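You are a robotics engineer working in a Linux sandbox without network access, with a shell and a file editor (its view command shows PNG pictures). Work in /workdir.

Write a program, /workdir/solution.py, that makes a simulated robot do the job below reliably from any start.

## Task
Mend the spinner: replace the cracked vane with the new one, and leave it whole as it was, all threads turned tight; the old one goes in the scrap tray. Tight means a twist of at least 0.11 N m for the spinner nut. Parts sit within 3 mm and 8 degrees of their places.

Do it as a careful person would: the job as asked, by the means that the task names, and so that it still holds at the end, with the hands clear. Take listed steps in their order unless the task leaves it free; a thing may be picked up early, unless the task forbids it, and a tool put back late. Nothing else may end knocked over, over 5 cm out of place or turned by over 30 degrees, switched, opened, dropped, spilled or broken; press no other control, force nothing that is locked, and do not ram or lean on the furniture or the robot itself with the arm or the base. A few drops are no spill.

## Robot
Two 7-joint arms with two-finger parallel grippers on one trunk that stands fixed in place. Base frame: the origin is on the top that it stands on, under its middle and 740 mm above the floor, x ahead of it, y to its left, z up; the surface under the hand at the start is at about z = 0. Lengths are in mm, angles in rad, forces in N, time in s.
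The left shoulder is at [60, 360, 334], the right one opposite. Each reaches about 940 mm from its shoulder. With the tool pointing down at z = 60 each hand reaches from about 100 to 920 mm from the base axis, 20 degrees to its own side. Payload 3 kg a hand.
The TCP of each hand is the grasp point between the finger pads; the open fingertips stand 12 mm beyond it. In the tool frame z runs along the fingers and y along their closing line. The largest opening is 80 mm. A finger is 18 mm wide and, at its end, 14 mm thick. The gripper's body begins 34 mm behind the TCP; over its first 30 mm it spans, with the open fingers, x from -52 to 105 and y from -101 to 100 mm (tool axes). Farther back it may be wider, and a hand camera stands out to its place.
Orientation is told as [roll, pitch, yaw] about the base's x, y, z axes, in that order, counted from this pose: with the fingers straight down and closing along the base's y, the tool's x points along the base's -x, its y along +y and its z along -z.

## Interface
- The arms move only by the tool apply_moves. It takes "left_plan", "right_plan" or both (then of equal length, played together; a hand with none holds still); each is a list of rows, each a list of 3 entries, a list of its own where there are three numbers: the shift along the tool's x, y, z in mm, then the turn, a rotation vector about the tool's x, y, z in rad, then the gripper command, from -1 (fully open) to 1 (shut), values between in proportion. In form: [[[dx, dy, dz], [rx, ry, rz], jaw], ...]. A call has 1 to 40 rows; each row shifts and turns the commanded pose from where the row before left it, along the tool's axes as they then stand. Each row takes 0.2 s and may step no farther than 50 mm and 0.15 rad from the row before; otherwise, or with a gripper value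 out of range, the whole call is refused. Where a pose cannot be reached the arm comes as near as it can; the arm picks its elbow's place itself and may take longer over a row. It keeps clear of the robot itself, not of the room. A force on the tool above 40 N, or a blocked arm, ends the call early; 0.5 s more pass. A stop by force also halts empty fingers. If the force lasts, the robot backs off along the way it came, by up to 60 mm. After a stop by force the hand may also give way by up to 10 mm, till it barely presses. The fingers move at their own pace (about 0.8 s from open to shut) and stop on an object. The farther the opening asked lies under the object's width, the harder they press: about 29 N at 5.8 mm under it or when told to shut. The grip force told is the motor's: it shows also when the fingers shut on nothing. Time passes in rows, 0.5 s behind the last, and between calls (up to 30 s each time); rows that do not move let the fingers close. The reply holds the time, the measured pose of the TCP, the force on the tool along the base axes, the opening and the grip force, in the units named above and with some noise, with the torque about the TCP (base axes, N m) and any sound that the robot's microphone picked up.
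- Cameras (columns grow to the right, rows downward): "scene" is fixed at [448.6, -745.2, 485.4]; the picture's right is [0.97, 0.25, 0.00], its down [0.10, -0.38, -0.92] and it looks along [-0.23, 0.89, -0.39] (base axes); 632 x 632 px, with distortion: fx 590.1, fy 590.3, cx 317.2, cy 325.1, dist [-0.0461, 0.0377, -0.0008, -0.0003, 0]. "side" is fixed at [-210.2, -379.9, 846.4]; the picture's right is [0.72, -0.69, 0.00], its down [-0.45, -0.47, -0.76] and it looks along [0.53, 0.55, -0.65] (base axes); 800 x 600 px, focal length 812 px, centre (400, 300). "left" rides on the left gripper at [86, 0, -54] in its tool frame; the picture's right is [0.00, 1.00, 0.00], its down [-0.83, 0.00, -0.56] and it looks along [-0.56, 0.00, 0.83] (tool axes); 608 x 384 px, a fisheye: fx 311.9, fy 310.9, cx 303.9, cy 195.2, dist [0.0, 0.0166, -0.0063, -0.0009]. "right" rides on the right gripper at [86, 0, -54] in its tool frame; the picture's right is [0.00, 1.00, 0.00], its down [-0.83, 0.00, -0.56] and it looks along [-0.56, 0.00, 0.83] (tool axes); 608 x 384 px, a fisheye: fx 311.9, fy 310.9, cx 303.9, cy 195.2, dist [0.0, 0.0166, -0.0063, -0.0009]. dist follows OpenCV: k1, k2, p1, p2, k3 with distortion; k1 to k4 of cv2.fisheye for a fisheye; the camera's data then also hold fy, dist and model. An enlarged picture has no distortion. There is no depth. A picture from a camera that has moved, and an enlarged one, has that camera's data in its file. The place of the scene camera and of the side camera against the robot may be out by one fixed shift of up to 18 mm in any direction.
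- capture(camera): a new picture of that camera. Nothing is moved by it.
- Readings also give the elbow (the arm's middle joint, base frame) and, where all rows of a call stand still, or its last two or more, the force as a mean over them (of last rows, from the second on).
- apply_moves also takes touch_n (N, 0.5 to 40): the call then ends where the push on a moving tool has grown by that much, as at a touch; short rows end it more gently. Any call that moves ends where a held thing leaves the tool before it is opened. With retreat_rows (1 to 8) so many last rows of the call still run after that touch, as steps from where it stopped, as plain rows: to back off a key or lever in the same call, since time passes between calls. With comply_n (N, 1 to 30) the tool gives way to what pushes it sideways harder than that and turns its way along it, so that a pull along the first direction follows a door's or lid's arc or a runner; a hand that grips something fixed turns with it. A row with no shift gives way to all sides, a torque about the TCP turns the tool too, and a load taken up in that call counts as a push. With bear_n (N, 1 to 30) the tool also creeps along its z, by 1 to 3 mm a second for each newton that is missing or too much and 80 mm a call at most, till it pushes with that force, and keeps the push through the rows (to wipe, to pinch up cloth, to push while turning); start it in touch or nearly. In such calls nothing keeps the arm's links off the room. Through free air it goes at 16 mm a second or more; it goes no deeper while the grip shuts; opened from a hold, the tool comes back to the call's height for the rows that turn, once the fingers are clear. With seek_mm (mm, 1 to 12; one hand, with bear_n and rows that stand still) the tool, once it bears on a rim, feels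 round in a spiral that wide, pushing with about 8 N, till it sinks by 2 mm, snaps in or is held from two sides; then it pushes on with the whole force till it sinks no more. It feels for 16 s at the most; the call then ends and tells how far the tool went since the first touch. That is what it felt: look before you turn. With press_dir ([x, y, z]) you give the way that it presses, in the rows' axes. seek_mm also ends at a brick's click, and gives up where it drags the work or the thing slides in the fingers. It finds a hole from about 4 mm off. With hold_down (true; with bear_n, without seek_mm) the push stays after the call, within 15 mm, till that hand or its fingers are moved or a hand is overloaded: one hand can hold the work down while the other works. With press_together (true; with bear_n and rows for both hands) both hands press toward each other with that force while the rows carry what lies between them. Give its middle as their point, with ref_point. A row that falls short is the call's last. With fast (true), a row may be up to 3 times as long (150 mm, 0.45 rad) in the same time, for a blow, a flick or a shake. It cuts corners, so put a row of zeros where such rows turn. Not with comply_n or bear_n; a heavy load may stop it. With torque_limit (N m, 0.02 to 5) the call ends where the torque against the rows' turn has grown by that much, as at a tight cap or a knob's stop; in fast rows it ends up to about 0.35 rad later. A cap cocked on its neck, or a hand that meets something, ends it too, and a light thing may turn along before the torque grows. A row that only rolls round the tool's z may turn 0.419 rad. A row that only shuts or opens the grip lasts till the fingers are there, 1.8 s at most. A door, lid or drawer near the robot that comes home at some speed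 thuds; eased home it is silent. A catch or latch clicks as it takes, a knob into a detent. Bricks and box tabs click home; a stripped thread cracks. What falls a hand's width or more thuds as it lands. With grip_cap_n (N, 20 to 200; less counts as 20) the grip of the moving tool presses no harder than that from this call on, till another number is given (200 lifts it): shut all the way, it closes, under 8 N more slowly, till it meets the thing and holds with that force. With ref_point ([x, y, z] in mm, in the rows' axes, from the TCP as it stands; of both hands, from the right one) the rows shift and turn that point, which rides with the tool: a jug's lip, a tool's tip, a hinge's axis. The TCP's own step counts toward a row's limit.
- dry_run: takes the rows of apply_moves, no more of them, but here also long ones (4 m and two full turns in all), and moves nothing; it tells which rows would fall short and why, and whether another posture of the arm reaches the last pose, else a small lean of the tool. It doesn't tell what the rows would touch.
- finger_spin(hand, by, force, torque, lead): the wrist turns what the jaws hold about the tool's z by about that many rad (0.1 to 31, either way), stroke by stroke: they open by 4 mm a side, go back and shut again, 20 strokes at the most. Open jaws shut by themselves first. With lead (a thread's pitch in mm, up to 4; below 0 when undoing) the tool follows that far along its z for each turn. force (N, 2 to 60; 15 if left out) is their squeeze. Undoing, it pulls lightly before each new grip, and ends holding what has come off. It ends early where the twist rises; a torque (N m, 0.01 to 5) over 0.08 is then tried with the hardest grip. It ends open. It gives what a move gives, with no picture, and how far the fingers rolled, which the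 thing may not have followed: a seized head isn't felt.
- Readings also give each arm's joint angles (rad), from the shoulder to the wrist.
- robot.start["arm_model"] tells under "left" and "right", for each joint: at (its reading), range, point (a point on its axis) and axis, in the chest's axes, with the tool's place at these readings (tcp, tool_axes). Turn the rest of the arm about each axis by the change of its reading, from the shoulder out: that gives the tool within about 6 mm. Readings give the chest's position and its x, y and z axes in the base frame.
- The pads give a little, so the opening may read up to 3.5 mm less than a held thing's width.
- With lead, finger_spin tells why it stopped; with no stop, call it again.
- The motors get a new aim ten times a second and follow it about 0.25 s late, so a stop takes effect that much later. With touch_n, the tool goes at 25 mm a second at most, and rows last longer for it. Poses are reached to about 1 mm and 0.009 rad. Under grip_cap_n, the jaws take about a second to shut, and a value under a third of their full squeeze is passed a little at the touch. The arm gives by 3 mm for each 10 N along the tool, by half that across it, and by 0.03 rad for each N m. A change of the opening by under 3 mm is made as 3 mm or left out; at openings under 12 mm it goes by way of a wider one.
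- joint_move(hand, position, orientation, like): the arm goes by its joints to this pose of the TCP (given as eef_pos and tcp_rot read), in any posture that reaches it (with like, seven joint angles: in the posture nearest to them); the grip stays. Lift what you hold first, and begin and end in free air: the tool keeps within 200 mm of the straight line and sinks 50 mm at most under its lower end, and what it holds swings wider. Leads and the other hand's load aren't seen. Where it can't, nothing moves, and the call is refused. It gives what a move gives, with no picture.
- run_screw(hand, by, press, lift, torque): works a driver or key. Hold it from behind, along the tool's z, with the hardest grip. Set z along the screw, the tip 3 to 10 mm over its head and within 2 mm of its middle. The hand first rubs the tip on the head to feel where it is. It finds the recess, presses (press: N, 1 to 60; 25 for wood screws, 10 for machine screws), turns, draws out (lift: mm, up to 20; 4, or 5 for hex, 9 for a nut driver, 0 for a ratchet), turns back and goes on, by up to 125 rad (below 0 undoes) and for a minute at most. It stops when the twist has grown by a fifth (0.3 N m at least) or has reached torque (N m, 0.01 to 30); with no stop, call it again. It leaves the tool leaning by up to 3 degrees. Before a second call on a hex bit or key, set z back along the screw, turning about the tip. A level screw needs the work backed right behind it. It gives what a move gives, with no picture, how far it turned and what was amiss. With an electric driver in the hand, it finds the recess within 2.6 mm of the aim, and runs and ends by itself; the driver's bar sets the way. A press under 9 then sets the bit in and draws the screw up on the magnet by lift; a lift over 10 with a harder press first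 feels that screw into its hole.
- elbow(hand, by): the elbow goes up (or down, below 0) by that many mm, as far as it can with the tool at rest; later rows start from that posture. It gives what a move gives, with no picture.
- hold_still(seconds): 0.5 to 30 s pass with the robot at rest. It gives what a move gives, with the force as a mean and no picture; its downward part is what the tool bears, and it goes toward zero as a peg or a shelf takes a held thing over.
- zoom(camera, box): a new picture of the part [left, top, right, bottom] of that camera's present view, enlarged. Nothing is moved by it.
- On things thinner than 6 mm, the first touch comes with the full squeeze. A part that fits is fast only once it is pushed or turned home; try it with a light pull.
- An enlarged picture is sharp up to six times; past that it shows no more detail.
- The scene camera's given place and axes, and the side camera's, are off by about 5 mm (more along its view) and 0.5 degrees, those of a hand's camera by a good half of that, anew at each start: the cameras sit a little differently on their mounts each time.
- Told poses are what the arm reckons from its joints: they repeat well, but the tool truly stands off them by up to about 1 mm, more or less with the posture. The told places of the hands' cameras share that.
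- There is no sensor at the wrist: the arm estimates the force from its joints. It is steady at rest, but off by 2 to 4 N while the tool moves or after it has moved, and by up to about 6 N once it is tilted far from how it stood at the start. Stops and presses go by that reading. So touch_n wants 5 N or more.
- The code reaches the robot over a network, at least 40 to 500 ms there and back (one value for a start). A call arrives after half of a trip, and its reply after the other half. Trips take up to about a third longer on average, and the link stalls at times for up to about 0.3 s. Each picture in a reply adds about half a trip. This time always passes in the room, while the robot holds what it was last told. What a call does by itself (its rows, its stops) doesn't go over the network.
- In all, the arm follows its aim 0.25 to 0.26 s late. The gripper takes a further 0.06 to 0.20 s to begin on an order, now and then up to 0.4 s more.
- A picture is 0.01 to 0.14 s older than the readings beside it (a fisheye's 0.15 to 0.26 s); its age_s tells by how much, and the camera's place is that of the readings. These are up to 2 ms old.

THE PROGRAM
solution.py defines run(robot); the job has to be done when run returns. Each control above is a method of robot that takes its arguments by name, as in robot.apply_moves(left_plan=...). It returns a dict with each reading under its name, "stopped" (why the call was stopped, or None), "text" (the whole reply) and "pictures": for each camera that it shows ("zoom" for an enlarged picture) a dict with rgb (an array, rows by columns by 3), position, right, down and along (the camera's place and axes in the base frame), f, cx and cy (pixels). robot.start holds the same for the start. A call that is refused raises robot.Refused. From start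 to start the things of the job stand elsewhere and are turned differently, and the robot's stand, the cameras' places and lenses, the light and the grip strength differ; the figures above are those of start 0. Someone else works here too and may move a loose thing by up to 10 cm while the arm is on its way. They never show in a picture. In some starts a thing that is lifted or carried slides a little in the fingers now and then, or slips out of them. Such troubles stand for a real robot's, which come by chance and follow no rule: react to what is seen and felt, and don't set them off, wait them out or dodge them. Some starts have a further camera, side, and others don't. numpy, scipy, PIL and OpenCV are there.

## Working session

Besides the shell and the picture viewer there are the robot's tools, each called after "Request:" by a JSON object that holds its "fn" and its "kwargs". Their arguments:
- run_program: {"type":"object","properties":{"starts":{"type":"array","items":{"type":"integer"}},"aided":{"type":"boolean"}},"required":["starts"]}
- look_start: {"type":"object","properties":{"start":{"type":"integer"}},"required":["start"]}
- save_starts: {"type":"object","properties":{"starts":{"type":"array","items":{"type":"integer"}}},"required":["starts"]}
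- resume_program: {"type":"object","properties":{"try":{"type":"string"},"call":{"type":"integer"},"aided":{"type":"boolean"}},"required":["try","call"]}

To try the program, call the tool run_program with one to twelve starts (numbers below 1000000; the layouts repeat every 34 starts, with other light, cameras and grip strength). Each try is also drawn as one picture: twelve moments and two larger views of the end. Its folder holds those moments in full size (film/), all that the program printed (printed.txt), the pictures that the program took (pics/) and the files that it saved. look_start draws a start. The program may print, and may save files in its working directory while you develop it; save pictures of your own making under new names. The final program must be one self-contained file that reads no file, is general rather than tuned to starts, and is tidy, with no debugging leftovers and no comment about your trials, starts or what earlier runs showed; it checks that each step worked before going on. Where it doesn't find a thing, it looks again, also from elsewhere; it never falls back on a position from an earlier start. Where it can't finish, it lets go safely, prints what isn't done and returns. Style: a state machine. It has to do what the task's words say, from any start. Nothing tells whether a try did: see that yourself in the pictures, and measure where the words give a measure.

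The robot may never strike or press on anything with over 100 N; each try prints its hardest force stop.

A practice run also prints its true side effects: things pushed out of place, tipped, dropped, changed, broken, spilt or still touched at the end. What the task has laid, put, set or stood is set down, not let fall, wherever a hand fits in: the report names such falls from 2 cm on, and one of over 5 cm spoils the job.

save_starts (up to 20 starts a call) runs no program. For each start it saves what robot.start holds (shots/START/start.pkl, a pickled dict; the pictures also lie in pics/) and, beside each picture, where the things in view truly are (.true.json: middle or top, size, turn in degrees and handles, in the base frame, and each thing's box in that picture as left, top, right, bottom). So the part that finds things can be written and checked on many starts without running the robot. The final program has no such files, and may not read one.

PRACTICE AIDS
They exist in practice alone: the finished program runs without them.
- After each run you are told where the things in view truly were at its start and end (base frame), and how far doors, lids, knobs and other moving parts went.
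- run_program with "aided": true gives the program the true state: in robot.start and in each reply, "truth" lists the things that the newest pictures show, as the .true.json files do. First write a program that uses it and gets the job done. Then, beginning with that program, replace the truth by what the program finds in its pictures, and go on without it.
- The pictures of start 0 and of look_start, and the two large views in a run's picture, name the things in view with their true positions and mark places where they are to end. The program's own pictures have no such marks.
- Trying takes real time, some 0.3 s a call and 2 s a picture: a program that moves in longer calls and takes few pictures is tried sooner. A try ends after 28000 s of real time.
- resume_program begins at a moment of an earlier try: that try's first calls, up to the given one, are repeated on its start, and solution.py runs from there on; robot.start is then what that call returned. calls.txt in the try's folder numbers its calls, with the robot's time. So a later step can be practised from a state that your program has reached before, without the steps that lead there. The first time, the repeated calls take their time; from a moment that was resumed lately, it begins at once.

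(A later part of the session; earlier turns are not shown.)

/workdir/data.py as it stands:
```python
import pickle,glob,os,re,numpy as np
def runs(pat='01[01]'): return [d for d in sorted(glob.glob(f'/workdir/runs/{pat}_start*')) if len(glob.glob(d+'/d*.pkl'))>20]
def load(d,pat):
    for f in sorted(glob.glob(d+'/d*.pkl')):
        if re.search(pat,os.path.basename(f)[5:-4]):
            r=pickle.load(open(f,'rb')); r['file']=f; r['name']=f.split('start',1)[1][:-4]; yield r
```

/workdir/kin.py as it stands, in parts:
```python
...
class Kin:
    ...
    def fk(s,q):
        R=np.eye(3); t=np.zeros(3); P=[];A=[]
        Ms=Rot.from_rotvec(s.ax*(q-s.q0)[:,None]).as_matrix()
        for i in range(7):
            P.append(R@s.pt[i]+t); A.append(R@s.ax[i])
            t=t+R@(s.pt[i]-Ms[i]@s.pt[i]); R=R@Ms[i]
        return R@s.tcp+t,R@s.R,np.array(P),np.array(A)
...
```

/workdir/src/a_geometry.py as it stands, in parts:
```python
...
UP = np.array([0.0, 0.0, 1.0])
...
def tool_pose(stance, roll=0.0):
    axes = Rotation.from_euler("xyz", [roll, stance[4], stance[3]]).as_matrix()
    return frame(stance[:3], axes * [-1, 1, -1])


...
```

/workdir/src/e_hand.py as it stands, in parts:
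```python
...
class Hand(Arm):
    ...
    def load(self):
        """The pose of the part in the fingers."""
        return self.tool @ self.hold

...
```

```bash
cd /workdir; cat > n20.py <<'E'
from nt import *
from kin import Kin
rows=[]; hits=[]
for d in sorted(glob.glob('runs/01[456]_start*')):
    f=open(d+'/rec.pkl','rb'); K=None; T={}
    while True:
        try: n,kw,r=pickle.load(f)
        except Exception: break
        for t in r.get('truth',[]): T[t['name']]=t
        if K is None: K={h:Kin(r['arm_model'][h]) for h in('left','right')}
        if n=='dry_run' and not rows[-1:]==[0] and d.endswith('016_start12') and 'shown' not in globals(): print({k:v for k,v in r.items() if k!='truth'}); shown=1
        if n!='apply_moves': continue
        h='left' if 'left_plan' in kw else 'right'; q=np.array(r[h+'_joint angles']); p,R,P,A=K[h].fk(q)
        ro,ti,ya=r[h+'_tcp_rot']; rows.append([1 if h=='left' else -1,*r[h+'_eef_pos'],ya,ti,*P[4],*P[3],*q,*A[5]])
        if 'leant on' in r['text']:
            l=[x for x in r['text'].split('\n') if 'leant on' in x][0]; hits.append((d[5:],l[:45],rows[-1],T.get('spinner foot',{}).get('centre'),T.get('spinner leaflet',{}).get('centre')))
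pickle.dump((np.array(rows),hits),open('my/arm.pkl','wb')); print(len(rows),len(hits))
E
python3 n20.py; cat > n21.py <<'E'
from nt import *
A,hits=pickle.load(open('my/arm.pkl','rb'))
def unit(v): return v/norm(v)
def joints(side,st,swivel=0):
    S=np.array([60,360*side,334.]); z=tool_pose(st)[:3,2]; O=st[:3]-207*z; E=(S+O)/2+200*UP
    for _ in range(4):
        u=O-E; u=unit(u-(u@z)*z); W=O-88*u; d=norm(W-S); a=unit(W-S); l=min((326**2-393**2+d*d)/(2*d),325)
        E=S+l*a+np.sqrt(326**2-l*l)*unit(UP-a[2]*a)
    return W,E
e=np.array([np.r_[np.concatenate(joints(r[0],r[1:6]))-r[6:12]] for r in A[::3]]); B=A[::3]
low=B[:,3]<100
for nm,m in(('all',B[:,3]>-9),('low',low),('low t0',low&(abs(B[:,5])<.1)),('low t45',low&(B[:,5]>.7)),('low neg',low&(B[:,5]<-.1))):
    print(nm,m.sum(),'W',np.percentile(norm(e[m,:3],axis=1),[50,90,99,100]).round(),'E',np.percentile(norm(e[m,3:],axis=1),[50,90,99,100]).round())
for d,l,r,F,L in hits:
    r=np.array(r); W,E=r[6:9],r[9:12]; tip=np.r_[F[:2],217]; s=np.clip((tip-W)@(E-W)/393**2,0,1); dv=tip-W-s*(E-W)
    W2,E2=joints(r[0],r[1:6]); s2=np.clip((tip-W2)@(E2-W2)/393**2,0,1)
    print(d,l[4:18],r[1:4].round(),np.degrees(r[4:6]).round(),'W',W.round(),'s',round(s*393),'dist',norm(dv).round(),'along j6',(dv@r[19:22]).round(),'model',norm(tip-W2-s2*(E2-W2)).round())
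E
python3 n21.py | awk 'NR<6 || NR%2==0' | cut -c1-170 | head -50
```

```text
{'stopped': None, 'text': 'every row is in reach', 'every row is in reach': '', 'pictures': {}}
6246 96
all 2082 W [  5.  20. 109. 159.] E [ 17.  68. 270. 427.]
low 734 W [  7.  32. 146. 159.] E [ 22.  92. 288. 427.]
low t0 224 W [ 9. 28. 58. 78.] E [ 16.  64. 136. 427.]
low t45 418 W [ 6. 18. 36. 39.] E [ 19.  76. 170. 180.]
low neg 59 W [ 83. 152. 157. 159.] E [ 95. 290. 315. 319.]
014_start8 right wrist le [505.  39. 329.] [ 0. 34.] W [566. -18. 538.] s 186 dist 491.0 along j6 206.0 model 479.0
015_start16 right wrist le [ 426. -299.  290.] [-6. 72.] W [ 596. -362.  423.] s 87 dist 621.0 along j6 329.0 model 575.0
015_start21 right forearm  [255. 237.  87.] [ 80. -15.] W [234. 101. 265.] s 0 dist 69.0 along j6 49.0 model 57.0
015_start21 right wrist le [178. 246.  79.] [120. -15.] W [194. 114. 261.] s 0 dist 47.0 along j6 2.0 model 59.0
015_start23 right forearm  [340.  75.  80.] [ 40. -15.] W [221.   6. 257.] s 0 dist 57.0 along j6 28.0 model 116.0
015_start23 right forearm  [340.  75. 100.] [ 40. -15.] W [223.   1. 277.] s 0 dist 74.0 along j6 35.0 model 123.0
016_start12 right forearm  [218. 142.  55.] [170.   0.] W [216.  53. 262.] s 0 dist 104.0 along j6 91.0 model 85.0
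016_start12 right forearm  [218. 144.  56.] [150.   0.] W [218.  54. 262.] s 0 dist 107.0 along j6 94.0 model 86.0
016_start12 right forearm  [209.  63.  36.] [-170.    0.] W [200. -25. 243.] s 0 dist 96.0 along j6 80.0 model 78.0
016_start12 right forearm  [210.  63.  37.] [-150.    0.] W [199. -25. 244.] s 0 dist 95.0 along j6 79.0 model 79.0
016_start12 left forearm l [204.  70.  28.] [-170.    0.] W [165. 150. 235.] s 0 dist 128.0 along j6 -89.0 model 128.0
016_start12 left forearm l [205.  69.  30.] [170.   0.] W [164. 148. 237.] s 0 dist 127.0 along j6 -89.0 model 128.0
016_start13 right forearm  [323.  75.  43.] [160.   0.] W [287.  -6. 249.] s 0 dist 111.0 along j6 94.0 model 102.0
016_start13 right forearm  [325. 127.  60.] [160.  -0.] W [297.  45. 268.] s 0 dist 97.0 along j6 83.0 model 85.0
016_start18 right forearm  [302.  53.  48.] [-180.    0.] W [268. -31. 254.] s 0 dist 100.0 along j6 85.0 model 88.0
016_start18 right forearm  [303.  54.  49.] [-160.    1.] W [268. -30. 255.] s 0 dist 99.0 along j6 85.0 model 88.0
016_start18 left forearm l [327. 199. 365.] [14. 19.] W [352. 297. 566.] s 0 dist 462.0 along j6 -130.0 model 440.0
016_start18 left forearm l [329. 207. 366.] [13. 19.] W [352. 299. 571.] s 0 dist 467.0 along j6 -142.0 model 446.0
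016_start18 left forearm l [340. 234. 372.] [11. 21.] W [363. 320. 579.] s 0 dist 489.0 along j6 -169.0 model 466.0
016_start18 left forearm l [362. 294. 383.] [ 7. 24.] W [387. 366. 594.] s 0 dist 535.0 along j6 -233.0 model 503.0
016_start18 left forearm l [323. 195. 361.] [13. 19.] W [354. 293. 561.] s 0 dist 456.0 along j6 -120.0 model 434.0
016_start18 left forearm l [323. 194. 361.] [13. 19.] W [354. 293. 560.] s 0 dist 456.0 along j6 -120.0 model 434.0
016_start18 left forearm l [323. 198. 362.] [12. 19.] W [355. 295. 562.] s 0 dist 459.0 along j6 -120.0 model 437.0
016_start18 left forearm l [324. 200. 363.] [11. 20.] W [356. 296. 564.] s 0 dist 461.0 along j6 -122.0 model 438.0
016_start18 left forearm l [323. 199. 363.] [10. 20.] W [356. 295. 563.] s 0 dist 460.0 along j6 -122.0 model 438.0
016_start18 left forearm l [322. 200. 364.] [10. 20.] W [355. 296. 565.] s 0 dist 462.0 along j6 -121.0 model 439.0
016_start18 left forearm l [324. 204. 368.] [ 9. 20.] W [357. 298. 570.] s 0 dist 467.0 along j6 -124.0 model 444.0
016_start18 left forearm l [325. 207. 370.] [ 8. 20.] W [354. 297. 574.] s 0 dist 469.0 along j6 -134.0 model 447.0
016_start18 left forearm l [343. 254. 377.] [ 5. 22.] W [370. 332. 586.] s 0 dist 503.0 along j6 -185.0 model 478.0
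016_start22 right forearm  [277. 270.  90.] [ 21. -25.] W [242. 168. 287.] s 9 dist 97.0 along j6 83.0 model 71.0
016_start22 right forearm  [278. 269. 100.] [ 20. -25.] W [242. 164. 296.] s 1 dist 103.0 along j6 88.0 model 77.0
016_start22 right forearm  [280. 270. 101.] [ 20. -25.] W [244. 164. 296.] s 1 dist 104.0 along j6 90.0 model 79.0
016_start22 right forearm  [277. 270.  91.] [ 20. -25.] W [243. 166. 288.] s 8 dist 97.0 along j6 83.0 model 72.0
016_start23 right forearm  [301.  26.  18.] [140.   0.] W [274. -58. 225.] s 0 dist 121.0 along j6 109.0 model 101.0
016_start23 right forearm  [302.  25.  14.] [140.   0.] W [274. -59. 221.] s 0 dist 122.0 along j6 110.0 model 101.0
016_start23 right forearm  [250. 180.  27.] [120.  -0.] W [247.  89. 233.] s 34 dist 84.0 along j6 57.0 model 74.0
016_start23 right forearm  [276. 156.  30.] [80. -1.] W [267.  66. 236.] s 21 dist 91.0 along j6 76.0 model 73.0
016_start23 right forearm  [250. 180.  27.] [100.  -1.] W [249.  89. 233.] s 35 dist 85.0 along j6 60.0 model 72.0
016_start23 right forearm  [276. 156.  31.] [100.  -0.] W [269.  66. 236.] s 22 dist 94.0 along j6 80.0 model 75.0
016_start23 right forearm  [273. 163.  29.] [-180.    1.] W [258.  73. 234.] s 26 dist 85.0 along j6 63.0 model 75.0
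016_start23 right forearm  [273. 163.  99.] [-180.    0.] W [255.  78. 306.] s 0 dist 126.0 along j6 58.0 model 119.0
016_start23 right forearm  [274. 163.  29.] [-160.    1.] W [260.  73. 235.] s 26 dist 86.0 along j6 64.0 model 75.0
016_start23 right forearm  [276. 163.  28.] [20. -1.] W [255.  74. 233.] s 27 dist 82.0 along j6 55.0 model 75.0
016_start23 right forearm  [275. 162.  98.] [20. -1.] W [250.  78. 305.] s 0 dist 123.0 along j6 51.0 model 118.0
016_start23 right forearm  [302.  28.  50.] [130.  -0.] W [261. -52. 256.] s 0 dist 114.0 along j6 102.0 model 107.0
```

```bash
cd /workdir && ls && wc -l src/*.py && cat src/a_geometry.py src/b_models.py
```

```text
__pycache__
a1.py
build.sh
data.py
dd.py
drops
dsheet.py
e1.py
e2.py
e3.py
e4.py
e5.py
ed.py
kin.py
lg.py
lib0.py
mock.py
my
n1.py
n10.py
n11.py
n12.py
n13.py
n14.py
n15.py
n16.py
n17.py
n18.py
n18s.py
n19.py
n2.py
n20.py
n21.py
n3.py
n4.py
n5.py
n6.py
n7.py
n8.py
n9.py
nt.py
o1.txt
o2.txt
old
p1.py
p2.py
p3.py
p4.py
p5.py
pics
runs
sheet.py
shots
slides.py
solution.py
src
start0
t1.py
t10.py
t11.py
t2.py
t3.py
t4.py
t5.py
t6.py
t7.py
t8.py
t9.py
tr.py
vt.py
wd.py
x1.py
x2.py
x3.py
  194 src/a_geometry.py
   64 src/b_models.py
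  144 src/c_view.py
  338 src/d_scene.py
  252 src/e_hand.py
  405 src/f_job.py
   92 src/z_dev.py
 1489 total
"""Mend the spinner: swap its cracked vane for the new one and screw the nut tight again.

Lengths are in mm and angles in rad. A pose is a 4 x 4 matrix, and a hold is the pose of a part in
the tool's frame. A stance is how the tool stands: x, y, z, the heading toward which the hand leans,
and how far it leans. Things are found by laying their models over the pictures of the hand cameras.
"""
import copy
import heapq

import cv2
import numpy as np
from numpy.linalg import inv, norm
from scipy.spatial.transform import Rotation

UP = np.array([0.0, 0.0, 1.0])
rad = np.radians


class Trouble(Exception):
    """A step did not go as it should."""


# ---------------------------------------------------------------- geometry

def wrap(angle, period=2 * np.pi):
    return (angle + period / 2) % period - period / 2


def heading(yaw):
    return np.array([np.cos(yaw), np.sin(yaw), 0.0])


def frame(place=(0, 0, 0), axes=np.eye(3)):
    pose = np.eye(4)
    pose[:3, :3], pose[:3, 3] = axes, place
    return pose


def turned(turn, place=(0, 0, 0)):
    return frame(place, Rotation.from_rotvec(turn).as_matrix())


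def yaw_of(pose):
    return np.arctan2(pose[1, 0], pose[0, 0])


def carry(pose, points):
    return np.asarray(points, float) @ pose[:3, :3].T + pose[:3, 3]


def tool_pose(stance, roll=0.0):
    axes = Rotation.from_euler("xyz", [roll, stance[4], stance[3]]).as_matrix()
    return frame(stance[:3], axes * [-1, 1, -1])


def upright_tilt(hold):
    """The tool's tilt at which a part that is held so stands upright."""
    return np.arctan2(hold[0, 2], -hold[2, 2])


def alike(stance, other, distance):
    return norm((stance - other)[:3]) < distance and norm((stance - other)[3:]) < 0.3


def at_height(stance, z):
    return np.r_[stance[:2], z, stance[3:]]


def lattice(spans, grain):
    """Points `grain` apart that fill the box which reaches that far along each axis."""
    counts = np.ceil(np.divide(spans, grain)).astype(int)
    return grain * (np.indices(2 * counts + 1).reshape(len(counts), -1).T - counts)


def shifts(spans, grain, axes=np.eye(3)):
    return np.array([frame(shift) for shift in lattice(spans, grain) @ axes.T])


def turns(pivot, axis, degrees):
    return [turned(angle * axis, pivot) @ frame(-pivot) for angle in rad(degrees)]


def spun(pose, degrees):
    """The pose turned about the vertical by each of these angles."""
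    return [turn @ pose for turn in turns(pose[:3, 3], UP, degrees)]


def upended(pose, height):
    """The pose of a part of that height when its top and its underside have changed places."""
    return pose @ turned((np.pi, 0, 0), height * UP)


def segment(start, end):
    """Points along a line, each with its direction."""
    way = np.subtract(end, start, dtype=float)
    count = int(np.ceil(2 * np.sqrt(norm(way))))
    shares = (np.arange(count)[:, None] + 0.5) / count
    return np.hstack([start + shares * way, np.tile(way / norm(way), (count, 1))])


def circle(radius, z):
    """Points round the z axis, each with its direction."""
    angles = np.linspace(0, 2 * np.pi, int(14 * np.sqrt(radius)), endpoint=False)
    cos, sin, zero = np.cos(angles), np.sin(angles), 0 * angles
    return np.stack([radius * cos, radius * sin, zero + z, -sin, cos, zero], 1)


class Tube:
    """A cylinder along z with bevelled ends and, if wanted, a countersunk bore."""

    def __init__(self, radius, bottom, top, bevel=0.0, bore=0.0, sink=0.0, pose=np.eye(4)):
        self.radius, self.bottom, self.top = radius, bottom, top
        self.bevel, self.bore, self.sink, self.pose = bevel, bore, sink, pose
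        heights = np.linspace(bottom, top, 2 + int(top - bottom) // 40)
        self.skin = np.vstack([circle(radius, z)[:, :3] for z in heights])

    def distance(self, points):
        r, z = np.hypot(points[..., 0], points[..., 1]), points[..., 2]
        ends, wall = np.maximum(self.bottom - z, z - self.top), r - self.radius
        gaps = [ends, wall, 0.707 * (ends + wall + self.bevel)]
        if self.bore:
            gaps += [self.bore - r, 0.707 * (ends + self.bore - r + self.sink)]
        return np.max(gaps, 0)

    def edges(self, eye):
        rims = {(self.radius, self.bevel), (self.radius - self.bevel, 0)}
        if self.bore:
            rims |= {(self.bore, self.sink), (self.bore + self.sink, 0)}
        lines = [circle(r, z) for r, depth in sorted(rims) for z in (self.bottom + depth, self.top - depth)]
        if norm(eye[:2]) > self.radius:
            spread = np.arccos(self.radius / norm(eye[:2]))
            for angle in np.arctan2(eye[1], eye[0]) + spread * np.array([-1, 1]):
                flank = self.radius * heading(angle)
                lines.append(segment(flank + self.bottom * UP, flank + self.top * UP))
        return np.vstack(lines)


class Box:
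    def __init__(self, xs, ys, zs, pose=np.eye(4)):
        self.low, self.high = np.sort([xs, ys, zs]).T.astype(float)
        self.pose = pose
        corners = np.array([np.where(pick, self.high, self.low) for pick in np.ndindex(2, 2, 2)])
        self.lines = np.vstack([segment(corners[i], corners[i + bit])
                                for i in range(8) for bit in (1, 2, 4) if not i & bit])
        self.skin = np.vstack([corners, self.lines[:, :3]])

    def distance(self, points):
        return np.maximum(self.low - points, points - self.high).max(-1)

    def edges(self, eye):
        return self.lines


class Shape:
    """A rigid group of tubes and boxes."""

    def __init__(self, *solids):
        self.solids = solids
        self.skin = np.vstack([carry(solid.pose, solid.skin) for solid in solids])

    def __add__(self, other):
        return Shape(*self.solids, *other.solids)

    def at(self, pose):
        solids = [copy.copy(solid) for solid in self.solids]
        for solid in solids:
            solid.pose = pose @ solid.pose
        return Shape(*solids)

    def distance(self, points):
        return np.min([solid.distance(carry(inv(solid.pose), points)) for solid in self.solids], 0)

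    def gap(self, other):
        return min(self.distance(other.skin).min(), other.distance(self.skin).min())

    def outline(self, eye):
        """Points and directions of the edges that can be seen from the eye."""
        lines = [(solid.pose, solid.edges(carry(inv(solid.pose), eye))) for solid in self.solids]
        points = np.vstack([carry(pose, line[:, :3]) for pose, line in lines])
        tangents = np.vstack([line[:, 3:] @ pose[:3, :3].T for pose, line in lines])
        rays = (eye - points) / norm(eye - points, axis=1)[:, None]
        steps = np.r_[0.3, 0.6, 1.0, 1.5, 2:20, 20:70:2]
        shown = self.distance(points + steps[:, None, None] * rays).min(0) > -0.04
        return points[shown], tangents[shown]


class Sketch:
    """Straight edges that are always in sight."""

    def __init__(self, ends):
        self.lines = np.vstack([segment(start, end) for start, end in ends])

    def outline(self, eye):
        return self.lines[:, :3], self.lines[:, 3:]


# ---------------------------------------------------------------- models

SIDES = (-1, 1)
TIP_HEIGHT = 217.0
NUT_SEAT, NUT_FREE = 201.0, 206.5  # the nut's underside when it is home, and when it has left the thread
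LEAD = 1.0
SAFE_HEIGHT = 290.0  # up here the tool and what it holds pass over everything
TILT_RANGES = [(-35, 70), (-28, 60), (-20, 50), (-12, 40)]  # in degrees; which is free depends on the height
FINGER_ROOM = 13.4  # how far the upright tool stays above what its fingers must not touch

VANE = Shape(Tube(10.75, 0, 40, 0.3, 5, 1),
             *[Box((10.5 * side, 34 * side), (-1.5, 1.5), (15.5, 24.5)) for side in SIDES],
             *[Tube(19, -1.6, 1.6, pose=turned((np.pi / 2, 0, 0), (52 * side, 0, 20))) for side in SIDES])
HUB_TOP = Shape(Tube(10.75, 36, 40, 0.3, 5, 1))
SPACER = Shape(Tube(8.75, 0, 14, 0.3, 5, 1))
WASHER = Shape(Tube(13.75, 0, 9, 0.4, 5, 1))
NUT = Shape(Tube(12.8, 5, 14, 0.4, 3.35, 0.8), Tube(7, 0, 5, 0, 3.35))
FOOT = Shape(Tube(60, 0, 12))
TIP = Shape(Tube(4.25, 190, 201, 1), Tube(3, 199, TIP_HEIGHT, 1.1))
TIP_FACE = Shape(Tube(1.9, TIP_HEIGHT - 0.1, TIP_HEIGHT))
MAST = Shape(Tube(14, 0, TIP_HEIGHT), Box((-71, 71), (-3, 3), (0, 190)))
BOARD = Shape(Box((-150, 150), (-110, 110), (0, 9)))
PEGS = Shape(*[Tube(4, 9, 23, pose=frame((x, 0, 0))) for x in (-85, 0, 85)])
TRAY = Shape(*[Box((-95, 95), (72 * side, 75 * side), (0, 30)) for side in SIDES],
             *[Box((92 * side, 95 * side), (-75, 75), (0, 30)) for side in SIDES])
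TRAY_FLOOR = Shape(Box((-92, 92), (-72, 72), (0, 4)))
SLOPE = turned((0, rad(-57), 0))
LEAFLET = Shape(Box((0, 315), (-210, 210), (-3, 0), SLOPE))
LEAFLET_HEM = Shape(Box((0, 40), (-210, 210), (-3, 0), SLOPE))
LEAFLET_STAND = Shape(Box((-8, 320), (-218, 218), (-200, 8), SLOPE))
TRUNK = Shape(Box((-80, 80), (-45, 45), (0, 115)), Box((-120, 10), (-30, 30), (0, 260)),
              *[Tube(85, 0, 260, pose=frame((60, 360 * side, 0))) for side in SIDES])
WALLS = Shape(Box((690, 790), (-600, 600), (0, 600)), Box((0, 700), (555, 655), (0, 600)))
HAND_BODY = Shape(Box((-52, 0), (-17, 17), (-80, -40)), Box((78, 108), (-16, 16), (-80, -46)), Tube(55, -270, -90))
PAD_EDGES = Sketch(np.array(edge) * (1, side, 1) for side in SIDES for edge in (
    [(9.3, 42, 9.05), (9.3, 47, 9.05)], [(9.3, 48.4, 5.65), (9.3, 48.4, -4.35)],
    [(7.3, 47.6, -5.35), (-8.3, 47.6, -5.35)], [(-9.1, 46.5, -5.35), (-9.1, 41, -5.35)]))

# The figures on the vanes' paddles, as lines round the paddle's middle.
THREE = [(-2.8, 3.2), (-1.8, 4.8), (0, 5.1), (2, 4.6), (2.6, 2.8), (1.8, 1), (-0.5, 0.3), (2, -0.4), (3.1, -2.4),
         (2.2, -4.5), (0, -5.1), (-2, -4.6), (-3.1, -3)]
FIVE = [(3, 5), (-2.4, 5), (-3, -0.2), (-1, 1), (1, 1), (2.7, 0), *THREE[-5:]]

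# How parts come to rest: by how many degrees the axis leans and, for a vane, the blades slope.
RESTS = {VANE: [(0, 0), (90, 0), (90, -18), (90, 18)], NUT: [(0, 0), (41, 0), (90, 0), (180, 0)],
         SPACER: [(0, 0), (90, 0)], WASHER: [(0, 0), (90, 0)]}

# Weights for the logarithms of red, green and blue that make a thing stand out from the bench.
BLUE, GREEN, RED = (-2, 0, 2), (-1.2, 2.4, -1.2), (2, -1, -1)
BRASS, BLACK, WHITE = (1, 0.6, -1.6), (-0.5, -0.5, -0.5), (-1.5, -0.5, 6)
WOOD, PAPER, SHADE = (2, 1, -3), (1.3, 1.3, 1.3), (-1, -1, -1)


def gripper(opening):
    """The fingers at that opening and the palm, in the tool's frame."""
    solids = [Box((-22, 22), (y, y + 34), (-64, -34)) for y in range(-102, 100, 34)]
    for side in SIDES:
        pad = side * opening / 2
        link = turned((rad(24) * side, 0, 0), (0, pad + 7.5 * side, -7))
        solids += [Box((-9.3, 9.3), (pad + 0.5 * side, pad + 14 * side), (-7.5, 9.5)),
                   Box((-10, 10), (-side, 12 * side), (-36, 3), link)]
    return Shape(*solids)
```

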